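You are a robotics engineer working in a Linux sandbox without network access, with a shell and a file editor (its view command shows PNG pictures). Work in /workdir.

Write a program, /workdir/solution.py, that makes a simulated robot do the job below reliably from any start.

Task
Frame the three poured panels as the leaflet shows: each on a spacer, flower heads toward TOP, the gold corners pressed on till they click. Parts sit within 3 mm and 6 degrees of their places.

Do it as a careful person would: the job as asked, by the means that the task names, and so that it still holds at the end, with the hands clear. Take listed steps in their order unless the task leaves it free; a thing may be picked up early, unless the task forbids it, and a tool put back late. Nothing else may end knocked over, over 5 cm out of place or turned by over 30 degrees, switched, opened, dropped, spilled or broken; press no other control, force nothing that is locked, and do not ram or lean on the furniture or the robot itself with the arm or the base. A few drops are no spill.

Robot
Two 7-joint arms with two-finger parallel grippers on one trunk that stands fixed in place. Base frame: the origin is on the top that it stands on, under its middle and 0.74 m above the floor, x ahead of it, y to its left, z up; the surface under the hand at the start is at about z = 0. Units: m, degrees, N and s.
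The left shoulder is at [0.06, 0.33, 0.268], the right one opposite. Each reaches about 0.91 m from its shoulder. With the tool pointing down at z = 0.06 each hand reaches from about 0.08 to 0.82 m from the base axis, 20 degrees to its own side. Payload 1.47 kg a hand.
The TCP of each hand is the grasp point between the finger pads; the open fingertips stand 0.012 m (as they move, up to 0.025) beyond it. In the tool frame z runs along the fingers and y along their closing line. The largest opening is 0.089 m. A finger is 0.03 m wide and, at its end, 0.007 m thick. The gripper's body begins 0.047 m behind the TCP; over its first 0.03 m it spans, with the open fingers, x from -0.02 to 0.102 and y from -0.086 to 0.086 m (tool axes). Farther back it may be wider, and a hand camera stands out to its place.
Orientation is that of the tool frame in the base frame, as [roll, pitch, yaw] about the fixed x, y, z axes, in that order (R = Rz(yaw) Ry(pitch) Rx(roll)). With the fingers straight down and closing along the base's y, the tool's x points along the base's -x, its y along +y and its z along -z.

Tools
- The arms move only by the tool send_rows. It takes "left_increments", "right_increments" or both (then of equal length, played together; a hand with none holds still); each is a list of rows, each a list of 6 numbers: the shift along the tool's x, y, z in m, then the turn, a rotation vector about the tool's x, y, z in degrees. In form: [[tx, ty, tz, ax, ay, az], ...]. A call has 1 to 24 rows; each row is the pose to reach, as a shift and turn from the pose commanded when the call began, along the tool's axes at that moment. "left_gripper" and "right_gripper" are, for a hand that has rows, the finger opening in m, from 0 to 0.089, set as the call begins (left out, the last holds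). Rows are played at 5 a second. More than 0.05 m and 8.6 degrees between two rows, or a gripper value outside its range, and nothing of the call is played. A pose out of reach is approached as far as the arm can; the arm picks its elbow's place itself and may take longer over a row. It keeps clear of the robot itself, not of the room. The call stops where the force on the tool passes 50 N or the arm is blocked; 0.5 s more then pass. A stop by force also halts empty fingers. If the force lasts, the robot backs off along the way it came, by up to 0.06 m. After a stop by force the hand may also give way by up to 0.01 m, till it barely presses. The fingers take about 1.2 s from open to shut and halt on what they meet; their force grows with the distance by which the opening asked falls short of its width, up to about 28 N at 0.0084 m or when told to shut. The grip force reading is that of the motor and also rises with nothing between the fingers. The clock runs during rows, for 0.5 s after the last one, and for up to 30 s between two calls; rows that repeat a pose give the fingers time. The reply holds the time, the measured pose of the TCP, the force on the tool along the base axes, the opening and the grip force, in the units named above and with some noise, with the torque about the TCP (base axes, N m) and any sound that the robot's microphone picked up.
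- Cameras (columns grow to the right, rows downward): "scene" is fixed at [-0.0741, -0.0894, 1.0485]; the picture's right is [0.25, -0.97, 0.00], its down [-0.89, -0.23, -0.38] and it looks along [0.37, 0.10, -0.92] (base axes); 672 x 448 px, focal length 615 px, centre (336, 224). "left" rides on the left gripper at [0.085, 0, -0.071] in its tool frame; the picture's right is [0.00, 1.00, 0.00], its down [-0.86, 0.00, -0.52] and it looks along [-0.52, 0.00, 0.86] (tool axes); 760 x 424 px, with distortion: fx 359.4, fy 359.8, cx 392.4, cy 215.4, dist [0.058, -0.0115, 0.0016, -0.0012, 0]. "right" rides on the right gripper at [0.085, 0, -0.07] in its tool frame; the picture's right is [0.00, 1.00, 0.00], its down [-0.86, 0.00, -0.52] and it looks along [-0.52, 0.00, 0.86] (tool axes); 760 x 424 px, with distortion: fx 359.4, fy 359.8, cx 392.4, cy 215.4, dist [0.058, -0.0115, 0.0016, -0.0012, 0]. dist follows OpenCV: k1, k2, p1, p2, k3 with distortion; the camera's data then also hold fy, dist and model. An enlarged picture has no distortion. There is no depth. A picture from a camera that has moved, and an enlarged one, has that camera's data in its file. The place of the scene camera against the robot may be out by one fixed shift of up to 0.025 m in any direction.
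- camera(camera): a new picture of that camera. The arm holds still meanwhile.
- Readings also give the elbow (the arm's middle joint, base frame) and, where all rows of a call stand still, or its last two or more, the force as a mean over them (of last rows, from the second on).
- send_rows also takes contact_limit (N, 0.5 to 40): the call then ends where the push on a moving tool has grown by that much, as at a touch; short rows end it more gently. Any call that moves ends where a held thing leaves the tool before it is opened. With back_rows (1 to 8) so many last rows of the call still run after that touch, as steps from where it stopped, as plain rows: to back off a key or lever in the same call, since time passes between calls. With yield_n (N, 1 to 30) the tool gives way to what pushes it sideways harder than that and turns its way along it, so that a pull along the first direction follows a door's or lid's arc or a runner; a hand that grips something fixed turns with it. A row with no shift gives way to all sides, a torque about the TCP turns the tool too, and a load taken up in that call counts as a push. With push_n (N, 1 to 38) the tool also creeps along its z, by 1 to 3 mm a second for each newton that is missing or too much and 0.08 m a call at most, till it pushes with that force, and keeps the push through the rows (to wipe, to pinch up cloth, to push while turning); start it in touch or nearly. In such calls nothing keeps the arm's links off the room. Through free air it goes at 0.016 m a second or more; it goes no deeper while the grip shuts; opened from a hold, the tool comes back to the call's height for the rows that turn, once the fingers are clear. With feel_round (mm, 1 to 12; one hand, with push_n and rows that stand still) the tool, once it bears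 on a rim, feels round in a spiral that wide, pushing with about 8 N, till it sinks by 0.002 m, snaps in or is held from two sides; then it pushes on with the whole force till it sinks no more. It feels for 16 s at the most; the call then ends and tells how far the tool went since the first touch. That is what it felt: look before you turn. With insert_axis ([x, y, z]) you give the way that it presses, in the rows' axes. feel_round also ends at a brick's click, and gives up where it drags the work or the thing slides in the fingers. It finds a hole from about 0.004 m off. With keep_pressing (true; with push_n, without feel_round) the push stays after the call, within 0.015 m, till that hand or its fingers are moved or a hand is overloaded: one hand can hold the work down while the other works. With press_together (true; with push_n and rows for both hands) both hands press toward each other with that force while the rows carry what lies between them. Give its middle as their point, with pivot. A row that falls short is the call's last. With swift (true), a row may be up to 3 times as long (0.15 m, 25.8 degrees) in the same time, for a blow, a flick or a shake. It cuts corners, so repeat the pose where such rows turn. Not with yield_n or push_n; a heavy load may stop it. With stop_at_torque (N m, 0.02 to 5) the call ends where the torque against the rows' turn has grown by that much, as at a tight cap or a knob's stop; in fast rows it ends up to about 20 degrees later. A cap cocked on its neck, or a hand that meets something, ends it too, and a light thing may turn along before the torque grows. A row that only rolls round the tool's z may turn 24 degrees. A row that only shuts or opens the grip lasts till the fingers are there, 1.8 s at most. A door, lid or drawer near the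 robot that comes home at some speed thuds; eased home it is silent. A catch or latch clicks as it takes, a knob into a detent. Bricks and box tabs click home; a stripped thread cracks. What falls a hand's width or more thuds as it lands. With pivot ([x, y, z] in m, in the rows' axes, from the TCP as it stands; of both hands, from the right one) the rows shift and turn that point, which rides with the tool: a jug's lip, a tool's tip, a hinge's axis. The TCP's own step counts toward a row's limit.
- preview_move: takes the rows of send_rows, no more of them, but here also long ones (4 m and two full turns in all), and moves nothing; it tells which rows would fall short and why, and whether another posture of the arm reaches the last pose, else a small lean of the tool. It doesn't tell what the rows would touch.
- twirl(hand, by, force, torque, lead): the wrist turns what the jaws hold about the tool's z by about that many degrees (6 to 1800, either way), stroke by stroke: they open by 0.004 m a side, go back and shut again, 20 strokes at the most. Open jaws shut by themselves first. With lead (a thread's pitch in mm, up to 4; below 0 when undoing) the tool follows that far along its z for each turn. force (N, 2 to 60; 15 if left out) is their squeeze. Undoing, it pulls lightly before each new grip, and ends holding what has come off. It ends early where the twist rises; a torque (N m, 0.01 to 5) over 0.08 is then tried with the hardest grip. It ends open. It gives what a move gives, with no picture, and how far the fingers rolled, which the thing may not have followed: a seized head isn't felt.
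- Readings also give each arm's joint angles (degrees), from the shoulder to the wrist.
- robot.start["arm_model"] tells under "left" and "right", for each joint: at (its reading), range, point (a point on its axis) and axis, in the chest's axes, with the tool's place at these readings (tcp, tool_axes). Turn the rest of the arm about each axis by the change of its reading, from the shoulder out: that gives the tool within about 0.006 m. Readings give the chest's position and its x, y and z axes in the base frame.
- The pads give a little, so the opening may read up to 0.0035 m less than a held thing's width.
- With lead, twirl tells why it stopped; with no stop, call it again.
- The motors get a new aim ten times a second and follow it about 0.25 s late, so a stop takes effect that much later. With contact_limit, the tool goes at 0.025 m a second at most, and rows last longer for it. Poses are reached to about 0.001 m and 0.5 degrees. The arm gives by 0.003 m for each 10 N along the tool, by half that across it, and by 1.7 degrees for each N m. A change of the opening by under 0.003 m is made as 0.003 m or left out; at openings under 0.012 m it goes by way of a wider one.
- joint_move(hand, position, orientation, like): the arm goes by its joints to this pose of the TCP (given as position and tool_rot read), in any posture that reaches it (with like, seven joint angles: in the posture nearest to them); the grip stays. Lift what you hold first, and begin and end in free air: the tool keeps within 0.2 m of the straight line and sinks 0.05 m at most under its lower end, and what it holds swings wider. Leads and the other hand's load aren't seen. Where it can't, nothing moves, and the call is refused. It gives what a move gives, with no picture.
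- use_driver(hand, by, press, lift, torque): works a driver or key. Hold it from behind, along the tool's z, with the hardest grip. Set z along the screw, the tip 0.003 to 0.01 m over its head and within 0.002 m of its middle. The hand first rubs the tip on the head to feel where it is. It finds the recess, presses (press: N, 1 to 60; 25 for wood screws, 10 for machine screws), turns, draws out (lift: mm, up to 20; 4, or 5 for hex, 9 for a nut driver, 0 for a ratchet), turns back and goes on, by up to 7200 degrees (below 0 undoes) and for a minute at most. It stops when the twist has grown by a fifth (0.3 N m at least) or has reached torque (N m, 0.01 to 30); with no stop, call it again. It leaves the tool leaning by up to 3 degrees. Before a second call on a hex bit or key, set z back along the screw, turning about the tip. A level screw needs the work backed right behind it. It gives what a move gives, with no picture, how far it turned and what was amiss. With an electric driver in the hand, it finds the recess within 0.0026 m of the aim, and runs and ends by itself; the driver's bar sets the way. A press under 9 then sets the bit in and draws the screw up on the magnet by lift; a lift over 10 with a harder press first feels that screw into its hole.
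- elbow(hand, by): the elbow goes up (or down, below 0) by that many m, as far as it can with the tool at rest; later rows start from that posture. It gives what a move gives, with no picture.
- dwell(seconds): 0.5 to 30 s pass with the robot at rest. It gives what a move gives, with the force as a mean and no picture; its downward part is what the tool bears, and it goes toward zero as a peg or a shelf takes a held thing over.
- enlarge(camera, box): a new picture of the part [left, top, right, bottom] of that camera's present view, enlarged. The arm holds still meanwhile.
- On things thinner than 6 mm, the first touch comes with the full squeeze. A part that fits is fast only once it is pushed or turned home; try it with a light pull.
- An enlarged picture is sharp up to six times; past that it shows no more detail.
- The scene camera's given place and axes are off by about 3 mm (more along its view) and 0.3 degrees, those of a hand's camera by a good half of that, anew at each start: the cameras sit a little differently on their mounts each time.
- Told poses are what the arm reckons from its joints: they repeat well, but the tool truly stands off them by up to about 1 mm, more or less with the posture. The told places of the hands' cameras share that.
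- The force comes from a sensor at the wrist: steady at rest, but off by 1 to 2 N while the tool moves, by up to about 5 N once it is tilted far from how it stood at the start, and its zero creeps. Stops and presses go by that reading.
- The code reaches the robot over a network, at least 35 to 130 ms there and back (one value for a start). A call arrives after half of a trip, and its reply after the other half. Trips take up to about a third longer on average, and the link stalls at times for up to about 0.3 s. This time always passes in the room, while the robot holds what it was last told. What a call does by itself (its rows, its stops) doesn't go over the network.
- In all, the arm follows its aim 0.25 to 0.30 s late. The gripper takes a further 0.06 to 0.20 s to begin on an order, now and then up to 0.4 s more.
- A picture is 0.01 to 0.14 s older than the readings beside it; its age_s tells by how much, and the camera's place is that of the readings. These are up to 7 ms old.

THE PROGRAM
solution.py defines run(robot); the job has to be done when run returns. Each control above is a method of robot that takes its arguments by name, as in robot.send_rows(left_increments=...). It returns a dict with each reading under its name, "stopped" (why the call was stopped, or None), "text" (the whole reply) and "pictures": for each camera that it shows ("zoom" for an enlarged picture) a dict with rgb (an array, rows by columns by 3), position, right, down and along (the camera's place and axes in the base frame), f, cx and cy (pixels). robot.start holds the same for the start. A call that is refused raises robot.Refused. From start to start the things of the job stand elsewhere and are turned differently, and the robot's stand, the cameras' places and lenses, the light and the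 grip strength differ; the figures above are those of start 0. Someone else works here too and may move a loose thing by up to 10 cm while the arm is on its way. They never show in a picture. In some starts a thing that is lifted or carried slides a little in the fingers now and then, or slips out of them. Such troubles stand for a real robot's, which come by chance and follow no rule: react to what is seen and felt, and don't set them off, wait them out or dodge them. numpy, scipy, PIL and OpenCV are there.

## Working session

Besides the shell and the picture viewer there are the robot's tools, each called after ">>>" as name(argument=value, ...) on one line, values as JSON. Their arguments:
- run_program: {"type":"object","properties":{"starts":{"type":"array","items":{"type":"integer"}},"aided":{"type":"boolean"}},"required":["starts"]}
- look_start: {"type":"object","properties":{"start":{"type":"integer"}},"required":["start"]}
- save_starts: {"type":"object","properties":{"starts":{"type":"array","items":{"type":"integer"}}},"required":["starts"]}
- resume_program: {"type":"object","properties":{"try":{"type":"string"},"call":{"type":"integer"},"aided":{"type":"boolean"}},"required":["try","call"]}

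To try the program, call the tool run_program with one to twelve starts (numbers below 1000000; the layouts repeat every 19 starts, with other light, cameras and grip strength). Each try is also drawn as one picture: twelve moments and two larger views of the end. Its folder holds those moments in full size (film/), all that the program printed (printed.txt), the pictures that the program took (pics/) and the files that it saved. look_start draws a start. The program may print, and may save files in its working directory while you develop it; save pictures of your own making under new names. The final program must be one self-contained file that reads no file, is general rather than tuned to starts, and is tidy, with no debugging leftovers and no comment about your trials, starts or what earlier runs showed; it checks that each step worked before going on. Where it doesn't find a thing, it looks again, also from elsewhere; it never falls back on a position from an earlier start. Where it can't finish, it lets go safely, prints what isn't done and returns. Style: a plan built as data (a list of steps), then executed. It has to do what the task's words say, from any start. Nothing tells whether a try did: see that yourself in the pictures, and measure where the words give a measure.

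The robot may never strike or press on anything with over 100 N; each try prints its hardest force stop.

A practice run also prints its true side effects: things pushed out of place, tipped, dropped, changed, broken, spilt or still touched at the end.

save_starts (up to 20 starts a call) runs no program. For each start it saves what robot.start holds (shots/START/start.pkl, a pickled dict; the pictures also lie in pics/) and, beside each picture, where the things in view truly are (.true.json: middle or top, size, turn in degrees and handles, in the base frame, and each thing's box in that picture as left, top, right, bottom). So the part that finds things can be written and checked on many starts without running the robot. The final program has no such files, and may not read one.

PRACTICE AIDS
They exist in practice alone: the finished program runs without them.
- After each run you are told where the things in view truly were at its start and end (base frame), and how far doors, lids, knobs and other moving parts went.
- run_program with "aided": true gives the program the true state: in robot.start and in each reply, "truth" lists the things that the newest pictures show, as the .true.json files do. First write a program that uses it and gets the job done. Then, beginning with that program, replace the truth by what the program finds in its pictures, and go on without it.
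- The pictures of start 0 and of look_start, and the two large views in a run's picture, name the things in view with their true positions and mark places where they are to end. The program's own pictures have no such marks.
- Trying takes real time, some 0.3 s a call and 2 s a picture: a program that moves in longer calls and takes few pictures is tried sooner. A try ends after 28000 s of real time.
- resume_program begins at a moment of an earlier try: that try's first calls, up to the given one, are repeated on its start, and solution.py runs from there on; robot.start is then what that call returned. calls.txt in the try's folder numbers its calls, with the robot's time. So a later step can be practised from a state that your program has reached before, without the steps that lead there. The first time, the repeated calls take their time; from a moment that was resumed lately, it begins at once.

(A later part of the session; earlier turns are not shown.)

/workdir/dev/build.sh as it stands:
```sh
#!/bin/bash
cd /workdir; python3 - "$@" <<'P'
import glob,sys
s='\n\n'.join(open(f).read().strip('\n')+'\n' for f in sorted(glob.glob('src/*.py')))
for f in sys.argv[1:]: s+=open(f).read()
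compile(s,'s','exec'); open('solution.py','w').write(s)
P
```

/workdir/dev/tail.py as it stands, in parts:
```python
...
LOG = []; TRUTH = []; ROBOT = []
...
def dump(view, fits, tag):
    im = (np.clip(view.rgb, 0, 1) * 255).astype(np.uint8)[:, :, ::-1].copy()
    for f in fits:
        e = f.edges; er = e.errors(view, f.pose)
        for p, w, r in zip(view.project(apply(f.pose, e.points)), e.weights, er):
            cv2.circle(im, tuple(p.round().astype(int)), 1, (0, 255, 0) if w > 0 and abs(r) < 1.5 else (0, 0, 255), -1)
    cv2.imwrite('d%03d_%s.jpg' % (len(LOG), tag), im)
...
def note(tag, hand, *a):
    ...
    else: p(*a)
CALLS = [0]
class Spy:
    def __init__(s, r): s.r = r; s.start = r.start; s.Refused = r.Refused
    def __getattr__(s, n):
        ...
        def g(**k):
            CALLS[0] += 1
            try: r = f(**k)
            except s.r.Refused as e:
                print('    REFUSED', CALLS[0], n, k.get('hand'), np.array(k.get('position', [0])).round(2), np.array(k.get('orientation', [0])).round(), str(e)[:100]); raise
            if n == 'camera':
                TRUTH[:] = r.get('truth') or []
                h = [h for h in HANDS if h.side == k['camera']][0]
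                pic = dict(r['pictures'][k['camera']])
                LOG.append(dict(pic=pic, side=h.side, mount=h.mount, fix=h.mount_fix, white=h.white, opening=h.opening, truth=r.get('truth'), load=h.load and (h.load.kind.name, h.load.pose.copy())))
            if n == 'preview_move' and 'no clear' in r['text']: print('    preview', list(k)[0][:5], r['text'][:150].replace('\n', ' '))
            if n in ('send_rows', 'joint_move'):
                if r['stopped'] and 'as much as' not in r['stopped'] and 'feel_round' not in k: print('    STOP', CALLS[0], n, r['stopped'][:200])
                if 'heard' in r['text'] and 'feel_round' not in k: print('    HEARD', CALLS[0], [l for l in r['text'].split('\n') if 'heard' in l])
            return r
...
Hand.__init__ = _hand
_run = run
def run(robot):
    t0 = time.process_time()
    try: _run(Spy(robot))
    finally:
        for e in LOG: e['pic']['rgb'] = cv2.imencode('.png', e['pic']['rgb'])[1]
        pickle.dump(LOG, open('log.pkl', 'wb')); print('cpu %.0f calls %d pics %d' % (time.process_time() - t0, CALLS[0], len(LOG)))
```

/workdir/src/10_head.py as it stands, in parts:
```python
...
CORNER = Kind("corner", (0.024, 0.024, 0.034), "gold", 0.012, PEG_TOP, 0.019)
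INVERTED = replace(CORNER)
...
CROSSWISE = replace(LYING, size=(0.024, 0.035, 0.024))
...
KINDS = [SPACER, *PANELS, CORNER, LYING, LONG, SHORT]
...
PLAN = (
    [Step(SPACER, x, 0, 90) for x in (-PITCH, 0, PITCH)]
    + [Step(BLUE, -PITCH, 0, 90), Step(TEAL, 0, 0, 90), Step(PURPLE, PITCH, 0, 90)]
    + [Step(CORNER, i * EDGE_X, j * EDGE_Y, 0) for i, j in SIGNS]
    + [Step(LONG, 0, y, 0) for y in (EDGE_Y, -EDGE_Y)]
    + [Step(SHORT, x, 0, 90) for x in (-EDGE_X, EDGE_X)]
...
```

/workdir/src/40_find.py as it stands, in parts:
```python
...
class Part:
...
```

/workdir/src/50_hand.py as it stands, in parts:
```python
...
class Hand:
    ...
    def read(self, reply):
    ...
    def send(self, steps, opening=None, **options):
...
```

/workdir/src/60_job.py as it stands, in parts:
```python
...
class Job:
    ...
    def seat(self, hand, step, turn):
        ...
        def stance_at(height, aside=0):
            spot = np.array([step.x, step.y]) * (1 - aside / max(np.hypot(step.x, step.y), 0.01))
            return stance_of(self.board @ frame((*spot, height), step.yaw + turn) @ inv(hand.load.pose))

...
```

```bash
cd /workdir && cat src/60_job.py
```

```text
# ------------------------------------------------------------------ the job

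SURVEY = {"right": (-0.705, -0.525, -0.345, -0.165), "left": (0.485, 0.305, 0.125)}
HOVER = 0.058          # height of a held part's underside while its place is measured
TIP_LEANS = (60, -30)  # the hand leans from one to the other to stand a corner up
TRIES = 8
FRAME = Kind("frame", (*BOARD_SIZE[:2], FRAME_TOP), "dark", 0, 0, 0)


def pinch(pose, lean, width):
    """The stance that has the middle of its fingertips at the pose's origin."""
    return stance_of(pose @ frame(pitch=lean) @ frame((0, 0, fingertip(width))) @ FINGERS_DOWN)


def tip_drop(lean):
    """How far a leaning fingertip's edge hangs below its middle."""
    return 0.015 * abs(np.sin(np.radians(lean)))


def lifted(stance, by):
    return stance + (0, 0, by, 0, 0)


def turns_of(part):
    return range(0, 360, 90 if part.kind.name == CORNER.name else 180)


@dataclass(frozen=True)
class Way:
    """A way to carry a part: the hand, the turns of part and place to it, and the grip."""
    hand: Hand
    first: int
    second: int
    shift: float
    lean: float

    def held(self, part):
        """The part with its x along the hand's heading."""
        kind = CROSSWISE if part.kind is LYING and self.first % 180 else part.kind
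        return Part(kind, part.pose @ frame(yaw=self.first))

    def grasp(self, part):
        kind = part.kind
        tips = (-kind.hold - self.shift, 0, kind.size[2] - kind.bite + tip_drop(self.lean))
        return pinch(part.pose @ frame(tips), self.lean, kind.size[1])


def lookout(part, turn):
    """The stance whose camera has the whole of a part straight below, between open fingers."""
    pose, length = part.pose @ frame(yaw=turn), part.kind.size[0]
    x, y, _ = apply(pose, (0.056 - max(length / 2 - 0.055, 0), 0, 0))
    return np.array([x, y, CARRY_HEIGHT + 0.16 * length, yaw_of(pose), 20])


def tipping(part, leans):
    """The stances that take a corner at one lean and set it down at the other."""
    length, width, _ = part.kind.size
    first, second = (tip_drop(lean) + 0.004 for lean in leans)
    along = np.sign(leans[0]) * (second - length / 2)
    return [pinch(part.pose @ frame((along, 0, height)), lean, width)
            for height, lean in zip((first, second), leans)]


def finger_room(stance, width, others):
    """The gap between other parts and the outsides of fingers that are shut on this width."""
    sides = box(np.linspace(-0.015, 0.015, 5), (-1, 1), (0,))
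    fingers = np.vstack([sides * (1, width / 2 + out, 1) for out in (0.002, 0.008)])
    points = apply(tool_pose(stance), fingers + (0, 0, fingertip(width)))
    return min([part.gap(points) for part in others], default=1)


class Job:
    def __init__(self, robot):
        self.hands = [Hand(robot, side) for side in SURVEY]
        self.board = None
        self.loose = []
        self.done = []
        self.spare_room = None  # where the spacers and panels lay; corners are stood up there

    def place_of(self, step):
        return self.board @ frame((step.x, step.y, step.kind.seat), step.yaw)

    @property
    def placed(self):
        """The parts on the board, but for spacers that a panel covers."""
        covered = [step.x for step in self.done if step.kind in PANELS]
        return [Part(step.kind, self.place_of(step)) for step in self.done
                if not (step.kind is SPACER and step.x in covered)]

    def clear_for(self, hand):
        for other in self.hands:
            if other is not hand and not other.park():
                raise Trouble(f"the {other.side} arm can't get out of the way")

    # ---- looking

    def survey(self):
        views = []
        for hand in self.hands:
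            self.clear_for(hand)
            pictures = [hand.picture() for y in SURVEY[hand.side]
                        if hand.travel([0.3, y, 0.26, 90 * hand.sign, 20], opening=WIDE_OPEN)]
            if hand.white is None:
                hand.white = np.median([table_colour(p["rgb"]) for p in pictures], 0)
            views += [hand.view(picture) for picture in pictures]
        board = find_board(views, self.board)
        if board is None:
            raise Trouble("the board isn't in sight")
        if self.board is None or norm(apply(board, PEGS[0].tolist() + [0]) - apply(self.board, PEGS[0].tolist() + [0])) > 0.008:
            self.board = board
        kinds = [kind for kind in KINDS if kind not in PANELS or all(step.kind is not kind for step in self.done)]
        self.loose = find_parts(views, kinds, self.placed)
        if self.spare_room is None:
            self.spare_room = np.median([part.pose[:2, 3] for part in self.loose
                                         if part.kind in (SPACER, *PANELS)], 0)
        note("survey", hand, self)

    def calibrate(self, hand):
        """Finds how the camera truly sits on the hand, from the board seen from three sides."""
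        self.clear_for(hand)
        middle, views = self.board[:3, 3], []
        for turn in (-120, 0, 120):
            stance = np.r_[middle[:2], 0.19, hand.outward(middle) + turn, 20]
            if hand.travel(stance):
                views.append(hand.view())
        fits = [fit_board(view, self.board, slack=(0.005, 0.005, 0.003, 0.3, 0.3, 2)) for view in views]
        if not fits or None in fits:
            raise Trouble("the board's pegs don't show where they should")

        def moved(values):
            return self.board @ frame((*values[6:8], 0), values[8])

        def errors(values):
            for view in views:
                view.correct(nudge(values[:6]))
            return np.concatenate(
                [found.edges.errors(view, moved(values)) * np.sqrt(found.edges.weights)
                 for view, found in zip(views, fits)] + [values[:3] / 0.002, values[3:6] / 0.2])

        scale = [0.001] * 3 + [0.1] * 3 + [0.001, 0.001, 0.1]
        values = least_squares(errors, np.zeros(9), loss="soft_l1", f_scale=0.7, x_scale=scale).x
        hand.mount_fix, self.board = nudge(values[:6]), moved(values)
        note("calib", hand, values, fits)

    def look_at(self, hand, part, turn):
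        """A view straight down on a part, if possible with the hand turned to it as asked."""
        self.clear_for(hand)
        turns = sorted(turns_of(part), key=lambda t: hand.strain(lookout(part, t)) + 0.5 * (t != turn))
        if not any(hand.travel(lookout(part, t), opening=WIDE_OPEN) for t in turns):
            raise Trouble(f"the {hand.side} hand can't get above the {part.kind.name}")
        return hand.view()

    def sight(self, hand, part, turn):
        """Brings what is known of a loose part up to date."""
        for _ in range(2):
            view = self.look_at(hand, part, turn)
            kinds = [kind for kind in KINDS if kind.tint == part.kind.tint]
            seen = [other for other in find_parts([view], kinds, self.placed)
                    if other.kind.name == part.kind.name]
            if not seen:
                raise Trouble(f"the {part.kind.name} isn't where it was")
            found, shares = settle(view, min(seen, key=part.distance))
            note("sight", hand, view, found, shares)
            moved = part.distance(found)
            part.kind, part.pose = found.kind, found.pose
            if moved < 0.012:
                break

    # ---- choosing

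    def ways(self, part, place):
        """All ways to bring a part to a place, the easiest first, each with its two stances."""
        others = [other for other in self.loose if other is not part]
        shifts = (0,) if part.kind.name == CORNER.name else (0, 0.015)
        symmetry = 360 if part.kind in PANELS else 90 if part.kind in (CORNER, INVERTED) else 180
        ways = []
        for options in product(self.hands, turns_of(part), turns_of(part), shifts, (0, 15, -15)):
            way = Way(*options)
            if (way.first - way.second) % symmetry:
                continue
            held = way.held(part)
            take, put = way.grasp(held), way.grasp(Part(held.kind, place @ frame(yaw=way.second)))
            cost = (way.hand.strain(take) + way.hand.strain(put) + 20 * way.shift + abs(way.lean) / 10
                    + (held.kind is CROSSWISE)
                    + 6 * ramp(finger_room(take, held.kind.size[1], others), 0.007, 0))
            ways.append((cost, way, take, put))
        return sorted(ways, key=lambda item: item[0])

    def choose(self, part, place):
        for cost, way, take, put in self.ways(part, place)[:24]:
            self.clear_for(way.hand)
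            if way.hand.can_stand(take) and way.hand.can_stand(put):
                note("way", way.hand, part.kind.name, way.first, way.second, way.shift, way.lean, round(cost, 1))
                return way
        raise Trouble(f"no arm can bring the {part.kind.name} to its place")

    def stage(self, part):
        """The hand and the place that suit best for standing a corner up."""
        others = [other for other in self.loose if other is not part] + [Part(FRAME, self.board)]

        def cost(option):
            hand, place = option
            stances = tipping(Part(LYING, place), TIP_LEANS)
            body = np.vstack([apply(tool_pose(stance), BODY) for stance in stances])
            return (sum(hand.strain(stance) for stance in stances)
                    + 6 * ramp(min(other.gap(body) for other in others), 0.04, 0)
                    + 10 * norm(place[:2, 3] - self.spare_room))

        spots = self.spare_room + box((-0.03, 0, 0.03), (-0.03, 0, 0.03))
        return min(((hand, frame((*spot, TRAY_FLOOR), yaw))
                    for hand, spot, yaw in product(self.hands, spots, range(0, 360, 30))), key=cost)

    # ---- taking and setting down

    def take(self, hand, part, stance, opening):
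        above = lifted(stance, 0.045)
        if not (hand.travel(above, opening=opening) and hand.trim(above, 0.001)
                and hand.go(stance, contact_limit=6)):
            hand.failed.append(stance)
            note("bump", hand, hand.pose[:3, 3] - stance[:3], hand.force, hand.stopped)
            raise Trouble(f"the fingers can't get round the {part.kind.name}")
        hand.set_opening(0)
        if abs(hand.opening - part.kind.size[1]) > 0.003:
            note("grip", hand)
            hand.set_opening(max(opening, min(hand.opening + 0.008, WIDE_OPEN)))
            raise Trouble(f"the fingers missed the {part.kind.name}")
        centred = (inv(hand.pose) @ part.pose)[:3, 3] * (1, 0, 1)
        hand.load = Part(part.kind, frame(centred, pitch=-stance[4]) @ FINGERS_DOWN)
        hand.origin = stance

    def carry(self, hand, stance):
        arrived = hand.travel(stance)
        if hand.opening < hand.load.kind.size[1] - 0.004:
            name, hand.load = hand.load.kind.name, None
            raise Trouble(f"the {name} slipped out of the fingers")
        if not arrived:
            hand.failed.append(stance)
            raise Trouble(f"the {hand.side} arm can't carry the {hand.load.kind.name} there")

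    def release(self, hand, gap=0.012):
        hand.set_opening(hand.load.kind.size[1] + gap)
        hand.load = None
        hand.rise()

    def set_down(self, hand, stance):
        """Lowers the held part till it stands, and lets go."""
        hand.go(lifted(stance, 0.012), contact_limit=6)
        hand.go(lifted(stance, -0.008), contact_limit=4, shift=0.002)
        note("set", hand, hand.pose[:3, 3] - stance[:3])
        self.release(hand)

    def fetch(self, part, place):
        """Takes up a part so that it can be put on the place; None if it lies otherwise than thought."""
        kind, looked = part.kind, []
        way = self.choose(part, place)
        while way.hand not in looked:
            looked.append(way.hand)
            self.sight(way.hand, part, way.first)
            if part.kind is not kind:
                return None
            way = self.choose(part, place)
        held = way.held(part)
        stance, width = way.grasp(held), held.kind.size[1]
        room = finger_room(stance, width, [other for other in self.loose if other is not part])
        self.take(way.hand, held, stance, width + np.clip(2 * room - 0.006, 0.006, 0.014))
        return way

    def stand_up(self, part):
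        """Brings a corner to the spare room and tips it a quarter turn, its hole downward."""
        hand, place = self.stage(part)
        symmetry = 180 if part.kind is LYING else 90
        if (norm(part.pose[:2, 3] - place[:2, 3]) > 0.02
                or abs(wrap(yaw_of(part.pose) - yaw_of(place), symmetry)) > 15):
            way = self.fetch(part, place)
            if way is None:
                return
            stance = way.grasp(Part(way.hand.load.kind, place @ frame(yaw=way.second)))
            self.carry(way.hand, lifted(stance, 0.04))
            self.set_down(way.hand, stance)
            part.pose = place
        self.sight(hand, part, round(wrap(yaw_of(place) - yaw_of(part.pose)) / 90) % 4 * 90)
        turn = wrap(yaw_of(place) - yaw_of(part.pose))
        turn -= wrap(turn, 180 if part.kind is LYING else 90)
        part.pose = part.pose @ frame(yaw=turn)
        if part.kind is CORNER or abs(wrap(yaw_of(place) - yaw_of(part.pose))) > 15 or norm(part.pose[:2, 3] - place[:2, 3]) > 0.02:
            return
        leans = TIP_LEANS
        if part.kind is LYING:
            if not hand.travel(lifted(tipping(part, leans[::-1])[0], 0.06)):
                raise Trouble("can't look at the corner's end")
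            depth = hollow(hand.view(), part.pose @ frame((-LYING.size[0] / 2, 0, LYING.size[2] / 2), pitch=90))
            note("hollow", hand, round(depth, 2))
            if depth < 0.45:
                leans = leans[::-1]
        first, second = tipping(part, leans)
        self.take(hand, part, first, part.kind.size[1] + 0.014)
        hand.origin = np.r_[first[:4], first[4]]
        if not (hand.go(lifted(first, 0.03)) and hand.go(lifted(second, 0.03))):
            hand.failed += [first, second]
            raise Trouble("can't tip the corner")
        self.set_down(hand, second)
        along = np.sign(leans[0]) * (tip_drop(leans[1]) + 0.004 - part.kind.size[0] / 2) + np.sign(leans[0]) * (tip_drop(leans[0]) + 0.004 - part.kind.size[2] / 2)
        part.kind, part.pose = CORNER if part.kind is LYING else LYING, part.pose @ frame((along, 0, 0))

    # ---- placing

    def insert(self, hand, stance_at):
        """Lowers the held part onto its pegs or its spacer; True if it went home."""
        kind = hand.load.kind
        hand.trim(stance_at(kind.entry + 0.004))
        hand.go(stance_at(kind.seat - 0.003), contact_limit=5, shift=0.002)
        note("down", hand, stance_at(kind.seat))
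        left = hand.pose[2, 3] - stance_at(kind.seat)[2]
        if kind is CORNER:
            hand.send([hand.stance] * 3, push_n=32, feel_round=4)
            note("press", hand, stance_at(kind.seat))
            return "snap" in hand.text or "click" in hand.text
        if 0.002 < left < 0.011:
            hand.send([hand.stance] * 8, push_n=8, yield_n=2)
            note("press", hand, stance_at(kind.seat))
        return hand.pose[2, 3] - stance_at(kind.seat)[2] < 0.002

    def seat(self, hand, step, turn):
        kind = step.kind

        def stance_at(height, aside=0):
            spot = np.array([step.x, step.y]) * (1 - aside / max(np.hypot(step.x, step.y), 0.01))
            return stance_of(self.board @ frame((*spot, height), step.yaw + turn) @ inv(hand.load.pose))

        for _ in range(4):
            self.carry(hand, stance_at(HOVER, kind.aside))
            view = hand.view()
            held = fit_held(view, hand.load)
            before = hand.load.pose
            hidden = [part.solid for part in self.placed] + [apply(held.pose, block(kind.size))]
            board = fit_board(view, self.board, hidden)
            note("hover", hand, view, held, board, before, self.board)
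            if held.share < 0.5:
                raise Trouble(f"the {kind.name} has slid too far in the fingers")
            if board is None:
                raise Trouble("the board isn't where it was")
            hand.load.pose, self.board = inv(view.tool) @ held.pose, board.pose
            hand.go(stance_at(HOVER))
            if self.insert(hand, stance_at):
                self.release(hand, 0.006)
                return
        hand.failed.append(stance_at(kind.seat))
        raise Trouble(f"the {kind.name} won't go home")

    def check(self, hand, step, turn):
        part = Part(step.kind, self.place_of(step))
        view = self.look_at(hand, part, turn)
        others = [other.solid for other in self.placed]
        board = fit_board(view, self.board, others + [part.solid])
        if board is None:
            raise Trouble("the board isn't where it was")
        self.board = board.pose
        found = fit(view, shape_of(step.kind), self.place_of(step), (0.002, 0.002, 0, 0, 0, 2), (6, 4, 3))
        error = twist_of(inv(self.place_of(step)) @ found.pose)
        note("check", hand, view, found, board, error, step)
        if found.share < 0.4 or norm(error[:2]) > 0.003 or abs(error[5]) > 5:
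            raise Trouble(f"the {step.kind.name} isn't in its place")

    def do(self, step):
        """Carries out one step of the plan."""
        spares = [part for part in self.loose if part.kind.name == step.kind.name]
        missing = sum(other.kind is step.kind and other not in self.done for other in PLAN)
        if not spares:
            raise Trouble(f"no {step.kind.name} is in sight")
        part = min(spares[:missing], key=lambda part: self.ways(part, self.place_of(step))[0][0]
                   + 20 * (part.kind is not step.kind) - 40 * (part.kind.name == CORNER.name and norm(part.pose[:2, 3] - self.spare_room) < 0.06))
        for _ in range(6):
            if part.kind is not step.kind:
                self.stand_up(part)
            elif way := self.fetch(part, self.place_of(step)):
                self.seat(way.hand, step, way.second)
                self.loose.remove(part)
                self.check(way.hand, step, way.second)
                self.done.append(step)
                return
        raise Trouble(f"the {step.kind.name} won't stand up")

    def let_go(self):
        """Puts back whatever is held, and lifts the hands."""
        for hand in self.hands:
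            if hand.load is not None:
                hand.travel(lifted(hand.origin, 0.04))
                self.set_down(hand, hand.origin)
            hand.rise()


def run(robot):
    job = Job(robot)
    for hand in job.hands:
        stance = hand.stance
        hand.go([min(stance[0], 0.3), stance[1], 0.22, stance[3], 0])
    job.survey()
    for hand in job.hands[::-1]:
        job.calibrate(hand)
    for step in PLAN:
        for attempt in range(TRIES):
            try:
                if attempt:
                    job.survey()
                job.do(step)
                break
            except Trouble as trouble:
                print("TROUBLE", trouble)
                job.let_go()
        else:
            print("GAVE UP", step.kind.name)
            break
    for hand in job.hands:
        hand.park()
```

```bash
cd /workdir && ls runs/017_start0 | head -20; grep -n "" runs/017_start0/printed.txt | cut -c1-170 | sed -n '1,175p'
```

```text
calls.txt
d015_hover.jpg
d016_check.jpg
d026_hover.jpg
d027_check.jpg
d029_hover.jpg
d030_check.jpg
d032_hover.jpg
d033_check.jpg
d035_hover.jpg
d036_check.jpg
d038_hover.jpg
d039_check.jpg
d044_hover.jpg
d045_check.jpg
d052_hover.jpg
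d063_hover.jpg
d072_hover.jpg
d081_hover.jpg
d090_hover.jpg
1: 36/7 L survey [0.26 0.02] -22 lon(312,424,0) sho(312,280,0) spa(232,-295,0) spa(234,-379,0) blu(388,-379,0) sho(312,328,0) pur(388,-295,0) corL(426,208,167) corL(294,2
2: 48/10 L calib  [ 1.1  1.8 -2.4 -0.1 -0.1 -0. ] [0.96 0.96 0.96]
3: 67/13 R calib  [-1.   1.3 -2.2 -0.1 -0.   0. ] [0.96 0.96 0.96]
4: 69/13 R way    spacer 180 180 0 0 0.2
5: 73/14 R sight  spacer [ 233. -213.] [1.] err [ 1.3 -1.2] yaw 0 tilt 0 z [0.004, 0.018] 
6: 75/14 R way    spacer 180 180 0 0 0.2
7: 90/15 R hover  spacer [-0.4 -0.3 -0.7 -0.5  0.1] 124 1.00 err [-1.5 -0.4] yaw 0 tilt 0 | board [1.2 0.6 0.1] 196 0.86
8: 93/15 R down   [ 0.3 -0.2  0.5] F [0. 0. 1.] 
9: 98/16 R check  spacer [-0.5 -0.5 -0.1] 136 0.99 board 312 err [-1.9 -1. ] yaw 0 tilt 0 z [0.012, 0.026]
10:100/16 R way    spacer 180 180 0.015 0 0.5
11:105/17 R sight  spacer [ 233. -382.] [0.99] err [ 1.6 -0.4] yaw 0 tilt 0 z [0.004, 0.018] 
12:107/17 R way    spacer 180 180 0.015 0 0.5
13:114/17 R bump   [ 0.4 -0.  40.6] [ 0.3 -0.2  0.4] None
14:TROUBLE the fingers can't get round the spacer
15:148/24 L survey [0.26 0.02] -22 lon(312,426,0) sho(312,282,0) spa(232,-297,0) spa(232,-381,0) corL(426,210,167) sho(312,330,0) pur(388,-297,0) lon(312,378,0) corL(466,
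16:154/24 R way    spacer 180 180 0.015 0 1.0
17:159/25 R sight  spacer [ 233. -298.] [0.99] err [ 0.8 -0.9] yaw 0 tilt 0 z [0.004, 0.018] 
18:161/25 R way    spacer 180 180 0.015 0 0.9
19:176/26 R hover  spacer [-0.2 -0.3 -0.5  0.1  0. ] 108 0.95 err [-1.2 -0.2] yaw 0 tilt 0 | board [-0.1  0.3 -0. ] 291 0.86
20:182/26 R down   [0.3 0.2 0.4] F [ 0. -0.  1.] 
21:187/27 R check  spacer [-0.3 -0.4  0.1] 138 1.00 board 320 err [-1.5 -0.6] yaw 0 tilt 0 z [0.012, 0.026]
22:189/27 R way    spacer 180 180 0 0 1.6
23:194/28 R sight  spacer [ 233. -382.] [1.] err [ 1.6 -0.2] yaw 0 tilt 0 z [0.004, 0.018] 
24:196/28 R way    spacer 180 180 0 0 1.5
25:210/29 R hover  spacer [-0.3 -0.3 -0.5 -0.4 -0.1] 122 0.99 err [-1.6 -0.3] yaw 0 tilt 0 | board [ 0.4  0.1 -0.1] 140 0.69
26:214/29 R down   [ 0.3 -0.1  0.3] F [0. 1. 1.] 
27:219/30 R check  spacer [-0.5 -0.6  0.3] 137 0.99 board 325 err [-0.8 -0.8] yaw -0 tilt 0 z [0.012, 0.026]
28:221/30 R way    blue panel 180 180 0 0 0.3
29:226/31 R sight  blue panel [ 387. -382.] [0.83] err [-1.2 -0.3] yaw 0 tilt 0 z [0.004, 0.02] crown 0.022
30:228/31 R way    blue panel 180 180 0 0 0.3
31:241/32 R hover  blue p [ 2.4 -0.2 -0.   0.1 -0.2] 129 0.78 err [-3.8 -0.7] yaw -0 tilt 0 | board [ 1.  -0.4  0.1] 114 0.90
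32:244/32 R down   [-0.3 -0.1  0.1] F [0. 0. 0.] 
33:249/33 R check  blue p [ 1.  -0.   0.4] 151 0.82 board 263 err [-2.3 -0.8] yaw -0 tilt 0 z [0.02, 0.036]
34:251/33 R way    teal panel 180 180 0 0 4.6
35:255/34 R sight  teal panel [ 386. -213.] [0.68] err [-1.   1.3] yaw 0 tilt 0 z [0.004, 0.02] crown 0.056
36:257/34 R way    teal panel 180 180 0 0 5.7
37:269/35 R hover  teal p [-0.2 -0.1 -0.5 -0.5 -0.1] 107 0.63 err [-1.7 -0.4] yaw 0 tilt 0 | board [-0.1  0.2 -0.1] 245 0.93
38:272/35 R down   [0.  0.3 0.2] F [ 0.  0. -0.] 
39:277/36 R check  teal p [-0.7 -0.1 -0. ] 118 0.64 board 284 err [-1.7 -1. ] yaw 0 tilt 0 z [0.02, 0.036]
40:279/36 R way    purple panel 180 180 0 0 0.3
41:284/37 R sight  purple panel [ 386. -297.] [0.75] err [-1.  0.] yaw 0 tilt 0 z [0.004, 0.02] crown 0.032
42:286/37 R way    purple panel 180 180 0 0 0.3
43:298/38 R hover  purple [-0.7 -0.2 -0.3  0.1 -0.2] 145 0.83 err [-1.3 -0.9] yaw 0 tilt 0 | board [ 0.6 -0.3  0. ] 101 0.86
44:301/38 R down   [0.6 0.7 0.1] F [-0. -0.  1.] 
45:306/39 R check  purple [-0.7 -1.4  0.3] 157 0.85 board 318 err [-1.2 -1.1] yaw -0 tilt 0 z [0.02, 0.036]
46:308/39 R way    corner 0 180 0 0 1.2
47:313/40 R sight  corner L [335. 207.] [0.49 0.9  0.41] err [-0.7  1.5] yaw 7 tilt 90 z [0.004, 0.028] 
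48:315/40 R way    corner 0 180 0 0 1.1
49:330/40 R set    [-0.3 -0.1  0.1]
50:337/41 R sight  corner L [ 366. -326.] [0.48 0.84 0.4 ] err [1.5 0.1] yaw -1 tilt 90 z [0.004, 0.028] 
51:340/42 R hollow 0.18
52:351/42 R set    [-0.2 -0.3  3.7]
53:355/42 R way    corner 180 180 0 0 2.4
54:360/43 R sight  corner [ 367. -330.] [0.63 0.61 0.63] err [0.4 1.6] yaw 2 tilt 0 z [0.004, 0.038] hollow 0.40
55:362/43 R way    corner 0 180 0 0 2.4
56:375/44 R hover  corner [ 2.1 -0.2 -0.5  0.  -0. ] 32 0.89 err [-0.7  1. ] yaw 0 tilt 0 | board [ 1.8  0.  -0.1] 167 0.57
57:381/44 R down   [-0.2 -0.5 -0.5] F [-0.  1.  1.] 
58:382/44 R press  [-1.4  0.   0.6] F [ 0. -0.  1.] the right tool went since the first touch: [-0.0015, -0.0008, -0.0012] heard: snap ): it sank and bears again, or is h
59:389/45 R check  corner [0.5 0.3 0.2] 42 0.78 board 178 err [ 1.2 -1.9] yaw -0 tilt 0 z [0.012, 0.046]
60:391/45 R way    corner 180 180 0 0 1.0
61:395/46 R sight  corner [293. 221.] [0.49 0.48 0.36] err [ 3.8 -0.3] yaw 4 tilt 90 z [0.004, 0.028] hollow 0.01
62:403/46 L way    corner 90 180 0 0 0.1
63:408/47 L sight  corner L [293. 219.] [0.46 0.75 0.39] err [0.3 0. ] yaw 2 tilt 90 z [0.004, 0.028] 
64:414/47 R way    corner 180 180 0 0 1.1
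65:421/48 R sight  corner L [291. 218.] [0.43 0.88 0.4 ] err [-1.2 -1.4] yaw 3 tilt 90 z [0.004, 0.028] 
66:423/48 R way    corner 180 180 0 0 1.0
67:438/48 R set    [ 0.5 -0.2  0.3]
68:445/49 R sight  corner L [ 366. -326.] [0.41 0.83 0.27] err [ 1.2 -0.9] yaw -1 tilt 90 z [0.004, 0.028] 
69:448/50 R hollow 0.17
70:459/50 R set    [0.1 0.1 3.9]
71:463/50 R way    corner 180 270 0 0 0.6
72:468/51 R sight  corner [ 367. -328.] [0.73 0.57 0.61] err [-0.8  1.1] yaw -0 tilt 0 z [0.004, 0.038] hollow 0.41
73:470/51 R way    corner 0 270 0 0 0.6
74:483/52 R hover  corner [ 1.3 -0.3 -1.   0.   0. ] 27 0.73 err [-2.5 -0.7] yaw 0 tilt 0 | board [ 0.9 -1.   0. ] 87 0.52
75:489/52 R down   [ 0.3 -0.3 -0.4] F [ 0. -0.  1.] 
76:490/52 R press  [0.3 4.  0.2] F [-2. -1.  9.] the right tool went since the first touch: [0.004, -0.0017, -0.0002] 
77:TROUBLE the right arm can't carry the corner there
78:498/52 R set    [ 0.4 -0.1  0.2]
79:534/59 L survey [0.25 0.02] -22 lon(312,426,0) sho(312,282,0) corL(426,210,167) corL(466,230,0) cor(370,-331,151) sho(312,330,0) lon(312,376,0)
80:540/59 R way    corner 0 180 0 0 0.6
81:545/60 R sight  corner L [ 364. -333.] [0.59 0.61 0.62] err [-2.8  6.5] yaw -1 tilt 0 z [0.004, 0.038] 
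82:547/60 R way    corner 0 0 0 0 0.2
83:551/61 R sight  corner [ 367. -328.] [0.88 0.51 0.56] err [-0.8 -1.1] yaw 0 tilt 0 z [0.004, 0.038] hollow 0.41
84:553/61 R way    corner 0 180 0 0 0.6
85:557/62 R sight  corner [ 367. -330.] [0.76 0.59 0.61] err [-0.3  2. ] yaw 1 tilt 0 z [0.004, 0.038] hollow 0.41
86:559/62 R way    corner 0 180 0 0 0.6
87:572/63 R hover  corner [ 2.  -0.2 -0.8  0.   0. ] 31 0.86 err [-1.9  1.9] yaw 0 tilt 1 | board [ 3.  -2.2 -0.3] 169 0.60
88:575/63 R down   [-0.3 -0.5 -0.6] F [-0.  1.  1.] 
89:576/63 R press  [ 7.5  4.  -0.2] F [3. 7. 7.] the right tool went since the first touch: [0.0053, -0.0076, 0.0] 
90:TROUBLE the right arm can't carry the corner there
91:584/63 R set    [-0.5 -0.4  0.2]
92:620/70 L survey [0.26 0.01] -22 sho(312,282,0) lon(312,426,0) corL(426,210,167) corL(466,230,0) cor(368,-331,151) lon(312,376,0) sho(312,330,0)
93:626/70 R way    corner 0 270 0 0 0.5
94:631/71 R sight  corner [ 365. -331.] [0.65 0.61 0.59] err [-1.2  1.3] yaw -1 tilt 0 z [0.004, 0.038] hollow 0.40
95:633/71 R way    corner 0 270 0 0 0.5
96:646/72 R hover  corner [ 1.4 -0.1 -1.  -0.  -0. ] 27 0.73 err [-2.8  0.3] yaw 0 tilt 0 | board [ 0.7 -1.8  1.1] 91 0.55
97:649/72 R down   [ 0.2 -0.2 -0.3] F [ 0. -0.  1.] 
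98:650/72 R press  [-7.4  4.2 -0.3] F [9. 3. 8.] the right tool went since the first touch: [0.0013, -0.009, -0.0001] 
99:TROUBLE the right arm can't carry the corner there
100:658/72 R set    [0.  0.2 0.3]
101:694/79 L survey [ 0.26 -0.  ] -18 lon(312,426,0) sho(312,282,0) corL(426,210,167) corL(466,230,0) cor(366,-333,151) sho(312,330,0) lon(312,376,0)
102:700/79 R way    corner 0 270 0 0 0.4
103:705/80 R sight  corner [ 365. -332.] [0.76 0.55 0.6 ] err [-0.7  1.1] yaw 2 tilt 0 z [0.004, 0.038] hollow 0.39
104:707/80 R way    corner 0 270 0 0 0.4
105:720/81 R hover  corner [ 1.7 -0.3 -1.  -0.   0. ] 27 0.75 err [-2.9 -0.3] yaw -0 tilt 0 | board [ 1.7 -2.3 -0.4] 92 0.56
106:723/81 R down   [ 0.2  0.1 -0.3] F [ 0. -1.  1.] 
107:724/81 R press  [-4.8 11.  -0.2] F [-4.  6.  6.] the right tool went since the first touch: [0.0087, -0.0084, 0.0001] 
108:TROUBLE the right arm can't carry the corner there
109:732/81 R set    [-0.1 -0.3 -0.1]
110:768/88 L survey [ 0.27 -0.02] -18 lon(312,426,0) sho(312,282,0) corL(426,210,167) corL(466,230,0) lon(312,376,0) cor(366,-333,151) sho(312,330,0)
111:774/88 R way    corner 0 270 0 0 0.4
112:779/89 R sight  corner [ 364. -333.] [0.63 0.55 0.62] err [-0.4  1.2] yaw 1 tilt 0 z [0.004, 0.038] hollow 0.41
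113:781/89 R way    corner 0 270 0 0 0.4
114:794/90 R hover  corner [ 1.4 -0.2 -0.7  0.  -0. ] 31 0.86 err [-2.2 -0.9] yaw 0 tilt 0 | board [ 1.7 -1.8 -0.2] 92 0.56
115:800/90 R down   [ 0.3 -0.2 -9.2] F [-0. -1.  1.] 
116:801/90 R press  [-0.7 -4.6  0.8] F [-1. -2.  1.] the right tool went since the first touch: [-0.0046, 0.0003, -0.0013] heard: snap ): it sank and bears again, or is h
117:808/91 R check  corner [ 0.8  0.9 -0.5] 44 0.81 board 176 err [ 0.6 -1.6] yaw 0 tilt 0 z [0.012, 0.046]
118:810/91 R way    corner 180 0 0 15 3.6
119:814/92 R sight  corner L [465. 229.] [0.42 0.62 0.35] err [-0.   1.3] yaw 0 tilt 90 z [0.0, 0.024] 
120:816/92 R way    corner 180 0 0 15 4.1
121:831/92 R set    [0.1 0.3 4.1]
122:836/93 R sight  corner L [ 366. -296.] [0.29 0.91 0.39] err [-0.6 -0.5] yaw -1 tilt 90 z [0.004, 0.028] 
123:839/94 R hollow 0.72
124:850/94 R set    [0.2 0.7 2.1]
125:854/94 R way    corner 270 270 0 0 0.2
126:859/95 R sight  corner L [ 370. -291.] [0.57 0.5  0.63] err [-2.  -3.8] yaw -1 tilt 0 z [0.004, 0.038] 
127:863/96 R sight  corner [ 367. -294.] [0.94 0.48 0.53] err [-0.3 -1.1] yaw -1 tilt 0 z [0.004, 0.038] hollow 0.41
128:865/96 R way    corner 270 270 0 0 0.2
129:869/97 R sight  corner [ 367. -295.] [0.71 0.58 0.53] err [-0.4  1.4] yaw 1 tilt 0 z [0.004, 0.038] hollow 0.41
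130:871/97 R way    corner 0 270 0 0 0.2
131:883/98 R hover  corner [ 1.6 -0.1 -0.8 -0.  -0. ] 30 0.83 err [-1.7 -0.7] yaw -0 tilt 0 | board [-0.8  0.7 -0.1] 127 0.50
132:888/98 R down   [ 0.2  0.2 -0.3] F [-0. -0.  1.] 
133:889/98 R press  [0.8 0.9 1.2] F [-2. -1.  1.] the right tool went since the first touch: [0.0009, 0.0001, -0.0012] heard: snap ): it sank and bears again, or is held 
134:894/99 R check  corner [ 0.4  0.7 -0.3] 35 0.65 board 110 err [-0.3 -1.3] yaw -0 tilt 0 z [0.012, 0.046]
135:896/99 R way    corner 180 0 0 0 1.6
136:901/100 R sight  corner L [422. 210.] [0.49 0.9  0.36] err [-1.3 -1.6] yaw 8 tilt 90 z [0.004, 0.028] 
137:903/100 R way    corner 180 0 0 0 1.6
138:920/100 R set    [0.7 0.5 0.1]
139:925/101 R sight  corner L [ 366. -296.] [0.27 0.91 0.16] err [-0.4 -1.1] yaw 0 tilt 90 z [0.004, 0.028] 
140:928/102 R hollow 0.12
141:939/102 R set    [ 0.2 -0.2  1.6]
142:943/102 R way    corner 270 270 0 0 0.6
143:948/103 R sight  corner L [ 362. -303.] [0.59 0.58 0.61] err [-2.  6.] yaw -0 tilt 0 z [0.004, 0.038] 
144:952/104 R sight  corner [ 364. -298.] [0.87 0.51 0.56] err [-0.3 -1.1] yaw 1 tilt 0 z [0.004, 0.038] hollow 0.41
145:954/104 R way    corner 270 270 0 0 0.6
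146:958/105 R sight  corner [ 364. -299.] [0.71 0.52 0.61] err [-0.2  1.2] yaw 0 tilt 0 z [0.004, 0.038] hollow 0.41
147:960/105 R way    corner 0 270 0 0 0.6
148:973/106 R hover  corner [ 1.9 -0.1 -1.   0.  -0. ] 27 0.75 err [-2.1 -1.1] yaw 0 tilt 0 | board [ 0.1 -0.9 -0. ] 138 0.79
149:976/106 R down   [ 0.2  0.4 -0.4] F [ 0. -0.  1.] 
150:977/106 R press  [-4.7 -3.3  0.9] F [ 2. -1.  0.] the right tool went since the first touch: [-0.005, -0.0036, -0.0012] heard: snap ): it sank and bears again, or is 
151:982/107 R check  corner [ 0.2 -0.1  0.3] 47 0.87 board 118 err [-0.3 -1. ] yaw 0 tilt 0 z [0.012, 0.046]
152:989/107 L way    long moulding 180 180 0 0 0.2
153:994/108 L sight  long moulding [312. 377.] [1.] err [-0.2 -0.3] yaw -0 tilt 0 z [0.004, 0.028] 
154:996/108 L way    long moulding 180 180 0 0 0.2
155:1010/109 L hover  long m [ 0.7 -0.1 -1.9  1.  -0. ] 73 0.88 err [0.6 0.5] yaw 0 tilt 0 | board [ 2.2  0.4 -0.1] 132 0.94
156:1013/109 L down   [ -0.   -0.5 -33.7] F [0. 1. 0.] 
157:1017/110 L hover  long m [-0.1 -0.  -0.8  0.6 -0. ] 77 0.88 err [0.5 0.3] yaw -0 tilt 1 | board [-0.1 -0.3 -0. ] 133 0.90
158:1020/110 L down   [ -0.1   0.4 -33.9] F [-0.  0.  1.] 
159:1024/111 L hover  long m [-0.  -0.  -0.3  0.2 -0. ] 77 0.88 err [0.6 0.7] yaw -0 tilt 1 | board [-0.   0.2  0. ] 131 0.90
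160:1030/111 L down   [-0.6 -0.  -0.1] F [-0.  0.  0.] 
161:1035/112 L check  long m [ 0.  -0.3 -0.1] 138 0.69 board 163 err [0.2 0.1] yaw -0 tilt 0 z [0.012, 0.036]
162:1037/112 L way    long moulding 180 180 0 0 0.6
163:1042/113 L sight  long moulding [312. 425.] [0.96] err [-0.2  0.5] yaw -0 tilt 0 z [0.004, 0.028] 
164:1044/113 L way    long moulding 180 180 0 0 0.6
165:1058/114 L hover  long m [ 0.3 -0.3 -1.1  0.2 -0.1] 74 0.91 err [0.9 0.6] yaw -0 tilt 0 | board [0.3 0.1 0.1] 64 0.94
166:1063/114 L down   [-0.3 -0.2 -9.2] F [0. 1. 0.] 
167:1064/114 L press  [ 0.2 -0.4 -4.4] F [1. 2. 5.] 
168:1068/115 L hover  long m [-0.  -0.1 -0.6  0.3 -0.1] 74 0.88 err [1.1 0.2] yaw 0 tilt 1 | board [-0.3 -0.   0.2] 73 0.96
169:1071/115 L down   [ -0.3   0.5 -34.3] F [-0.  1.  0.] 
170:1075/116 L hover  long m [ 0.  -0.1 -0.3  0.1 -0. ] 76 0.88 err [1.  0.3] yaw 0 tilt 1 | board [-0.3 -0.2  0. ] 69 0.93
171:1078/116 L down   [-0.4 -0.3 -8.6] F [-0.  1. -0.] 
172:1079/116 L press  [-0.2 -0.3 -3.4] F [-1.  3.  7.] 
173:    HEARD 1080 ['heard: pop']
174:1083/117 L hover  long m [ 0.  -0.  -0.1 -0.1 -0. ] 74 0.86 err [0.5 0. ] yaw 0 tilt 1 | board [-1.3  1.7 -0.6] 72 0.97
175:1086/117 L down   [  0.6  -0.  -34.4] F [ 0.  0. -0.] 
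```

```bash
cd /workdir && sed -n '107,116p;488,494p' runs/017_start0/calls.txt | cut -c1-260; grep -n "" runs/017_start0/printed.txt | cut -c1-170 | sed -n '176,200p'; ls runs/017_start0 | grep -v jpg; ls runs/017_start0/pics | wc -l
```

```text
107 143.9 s preview_move
108 145.3 s send_rows
109 146.5 s joint_move
110 150.8 s joint_move
111 152.0 s joint_move
112 153.1 s send_rows
113 154.1 s send_rows
114 154.9 s send_rows
115 155.9 s send_rows
116 156.9 s send_rows
488 646.0 s send_rows
489 648.6 s send_rows
490 665.9 s send_rows
491 667.1 s send_rows
492 669.0 s joint_move
493 671.4 s joint_move
494 672.9 s joint_move
176:TROUBLE the long moulding won't go home
177:1096/117 L set    [0.5 0.2 0.2]
178:TROUBLE the board isn't in sight
179:TROUBLE the board isn't in sight
180:TROUBLE the board isn't in sight
181:TROUBLE the board isn't in sight
182:TROUBLE the board isn't in sight
183:TROUBLE the board isn't in sight
184:TROUBLE the board isn't in sight
185:GAVE UP long moulding
186:cpu 47 calls 1341 pics 166
calls.txt
film
film.png
log.pkl
pics
printed.txt
solution.py
338
```

```bash
cd /workdir && python3 - <<'P'
import re
s=open('dev/tail.py').read()
s=s.replace("""            if n == 'camera':
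""","""            REPLIES.append((CALLS[0], n, k, {a: b for a, b in r.items() if a != 'pictures'}, list(r.get('pictures') or {})))
            if n == 'camera':
""")
s=s.replace("CALLS = [0]\n","CALLS = [0]; REPLIES = []; STATES = {}\n")
s=s.replace("pickle.dump(LOG, open('log.pkl', 'wb'));","pickle.dump(LOG, open('log.pkl', 'wb')); pickle.dump((REPLIES, STATES), open('calls.pkl', 'wb'));")
s=s.replace("_run = run\n","""ALLK = KINDS + [INVERTED, CROSSWISE]
def freeze(job):
    return dict(board=job.board.tolist(), spare=job.spare_room.tolist(), done=[PLAN.index(s) for s in job.done], loose=[(ALLK.index(p.kind), p.pose.tolist()) for p in job.loose],
                hands=[(h.mount_fix.tolist(), h.white.tolist(), h.mount.tolist(), h.aim.tolist()) for h in job.hands])
def thaw(robot, d):
    job = Job(robot); job.board = np.array(d['board']); job.spare_room = np.array(d['spare']); job.done = [PLAN[i] for i in d['done']]
    job.loose = [Part(ALLK[k], np.array(p)) for k, p in d['loose']]
    for h, v in zip(job.hands, d['hands']): h.mount_fix, h.white, h.mount, h.aim = map(np.array, v)
    return job
_do = Job.do
def do(job, step):
    STATES[CALLS[0]] = freeze(job); print('---- call', CALLS[0], 'step', PLAN.index(step), step.kind.name)
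    return _do(job, step)
Job.do = do
_run = run
""")
open('dev/tail.py','w').write(s)

s=open('src/60_job.py').read()
old=s[s.index("        left = hand.pose[2, 3] - stance_at(kind.seat)[2]\n"):s.index("    def seat(self")]
new='''        left = hand.pose[2, 3] - stance_at(kind.seat)[2]
        if 0.0025 < left < 0.011:
            hand.send([hand.stance] * 8, push_n=8, yield_n=2)
            note("press", hand, stance_at(kind.seat))
        if hand.pose[2, 3] - stance_at(kind.seat)[2] > 0.0025:
            return False
        if kind is CORNER:
            hand.send([hand.stance] * 10, push_n=32)
            note("press", hand, stance_at(kind.seat))
            return "snap" in hand.text or "click" in hand.text
        return True

'''
s=s.replace(old,new)
open('src/60_job.py','w').write(s)
P
dev/build.sh dev/tail.py
```

```text
(no output)
```

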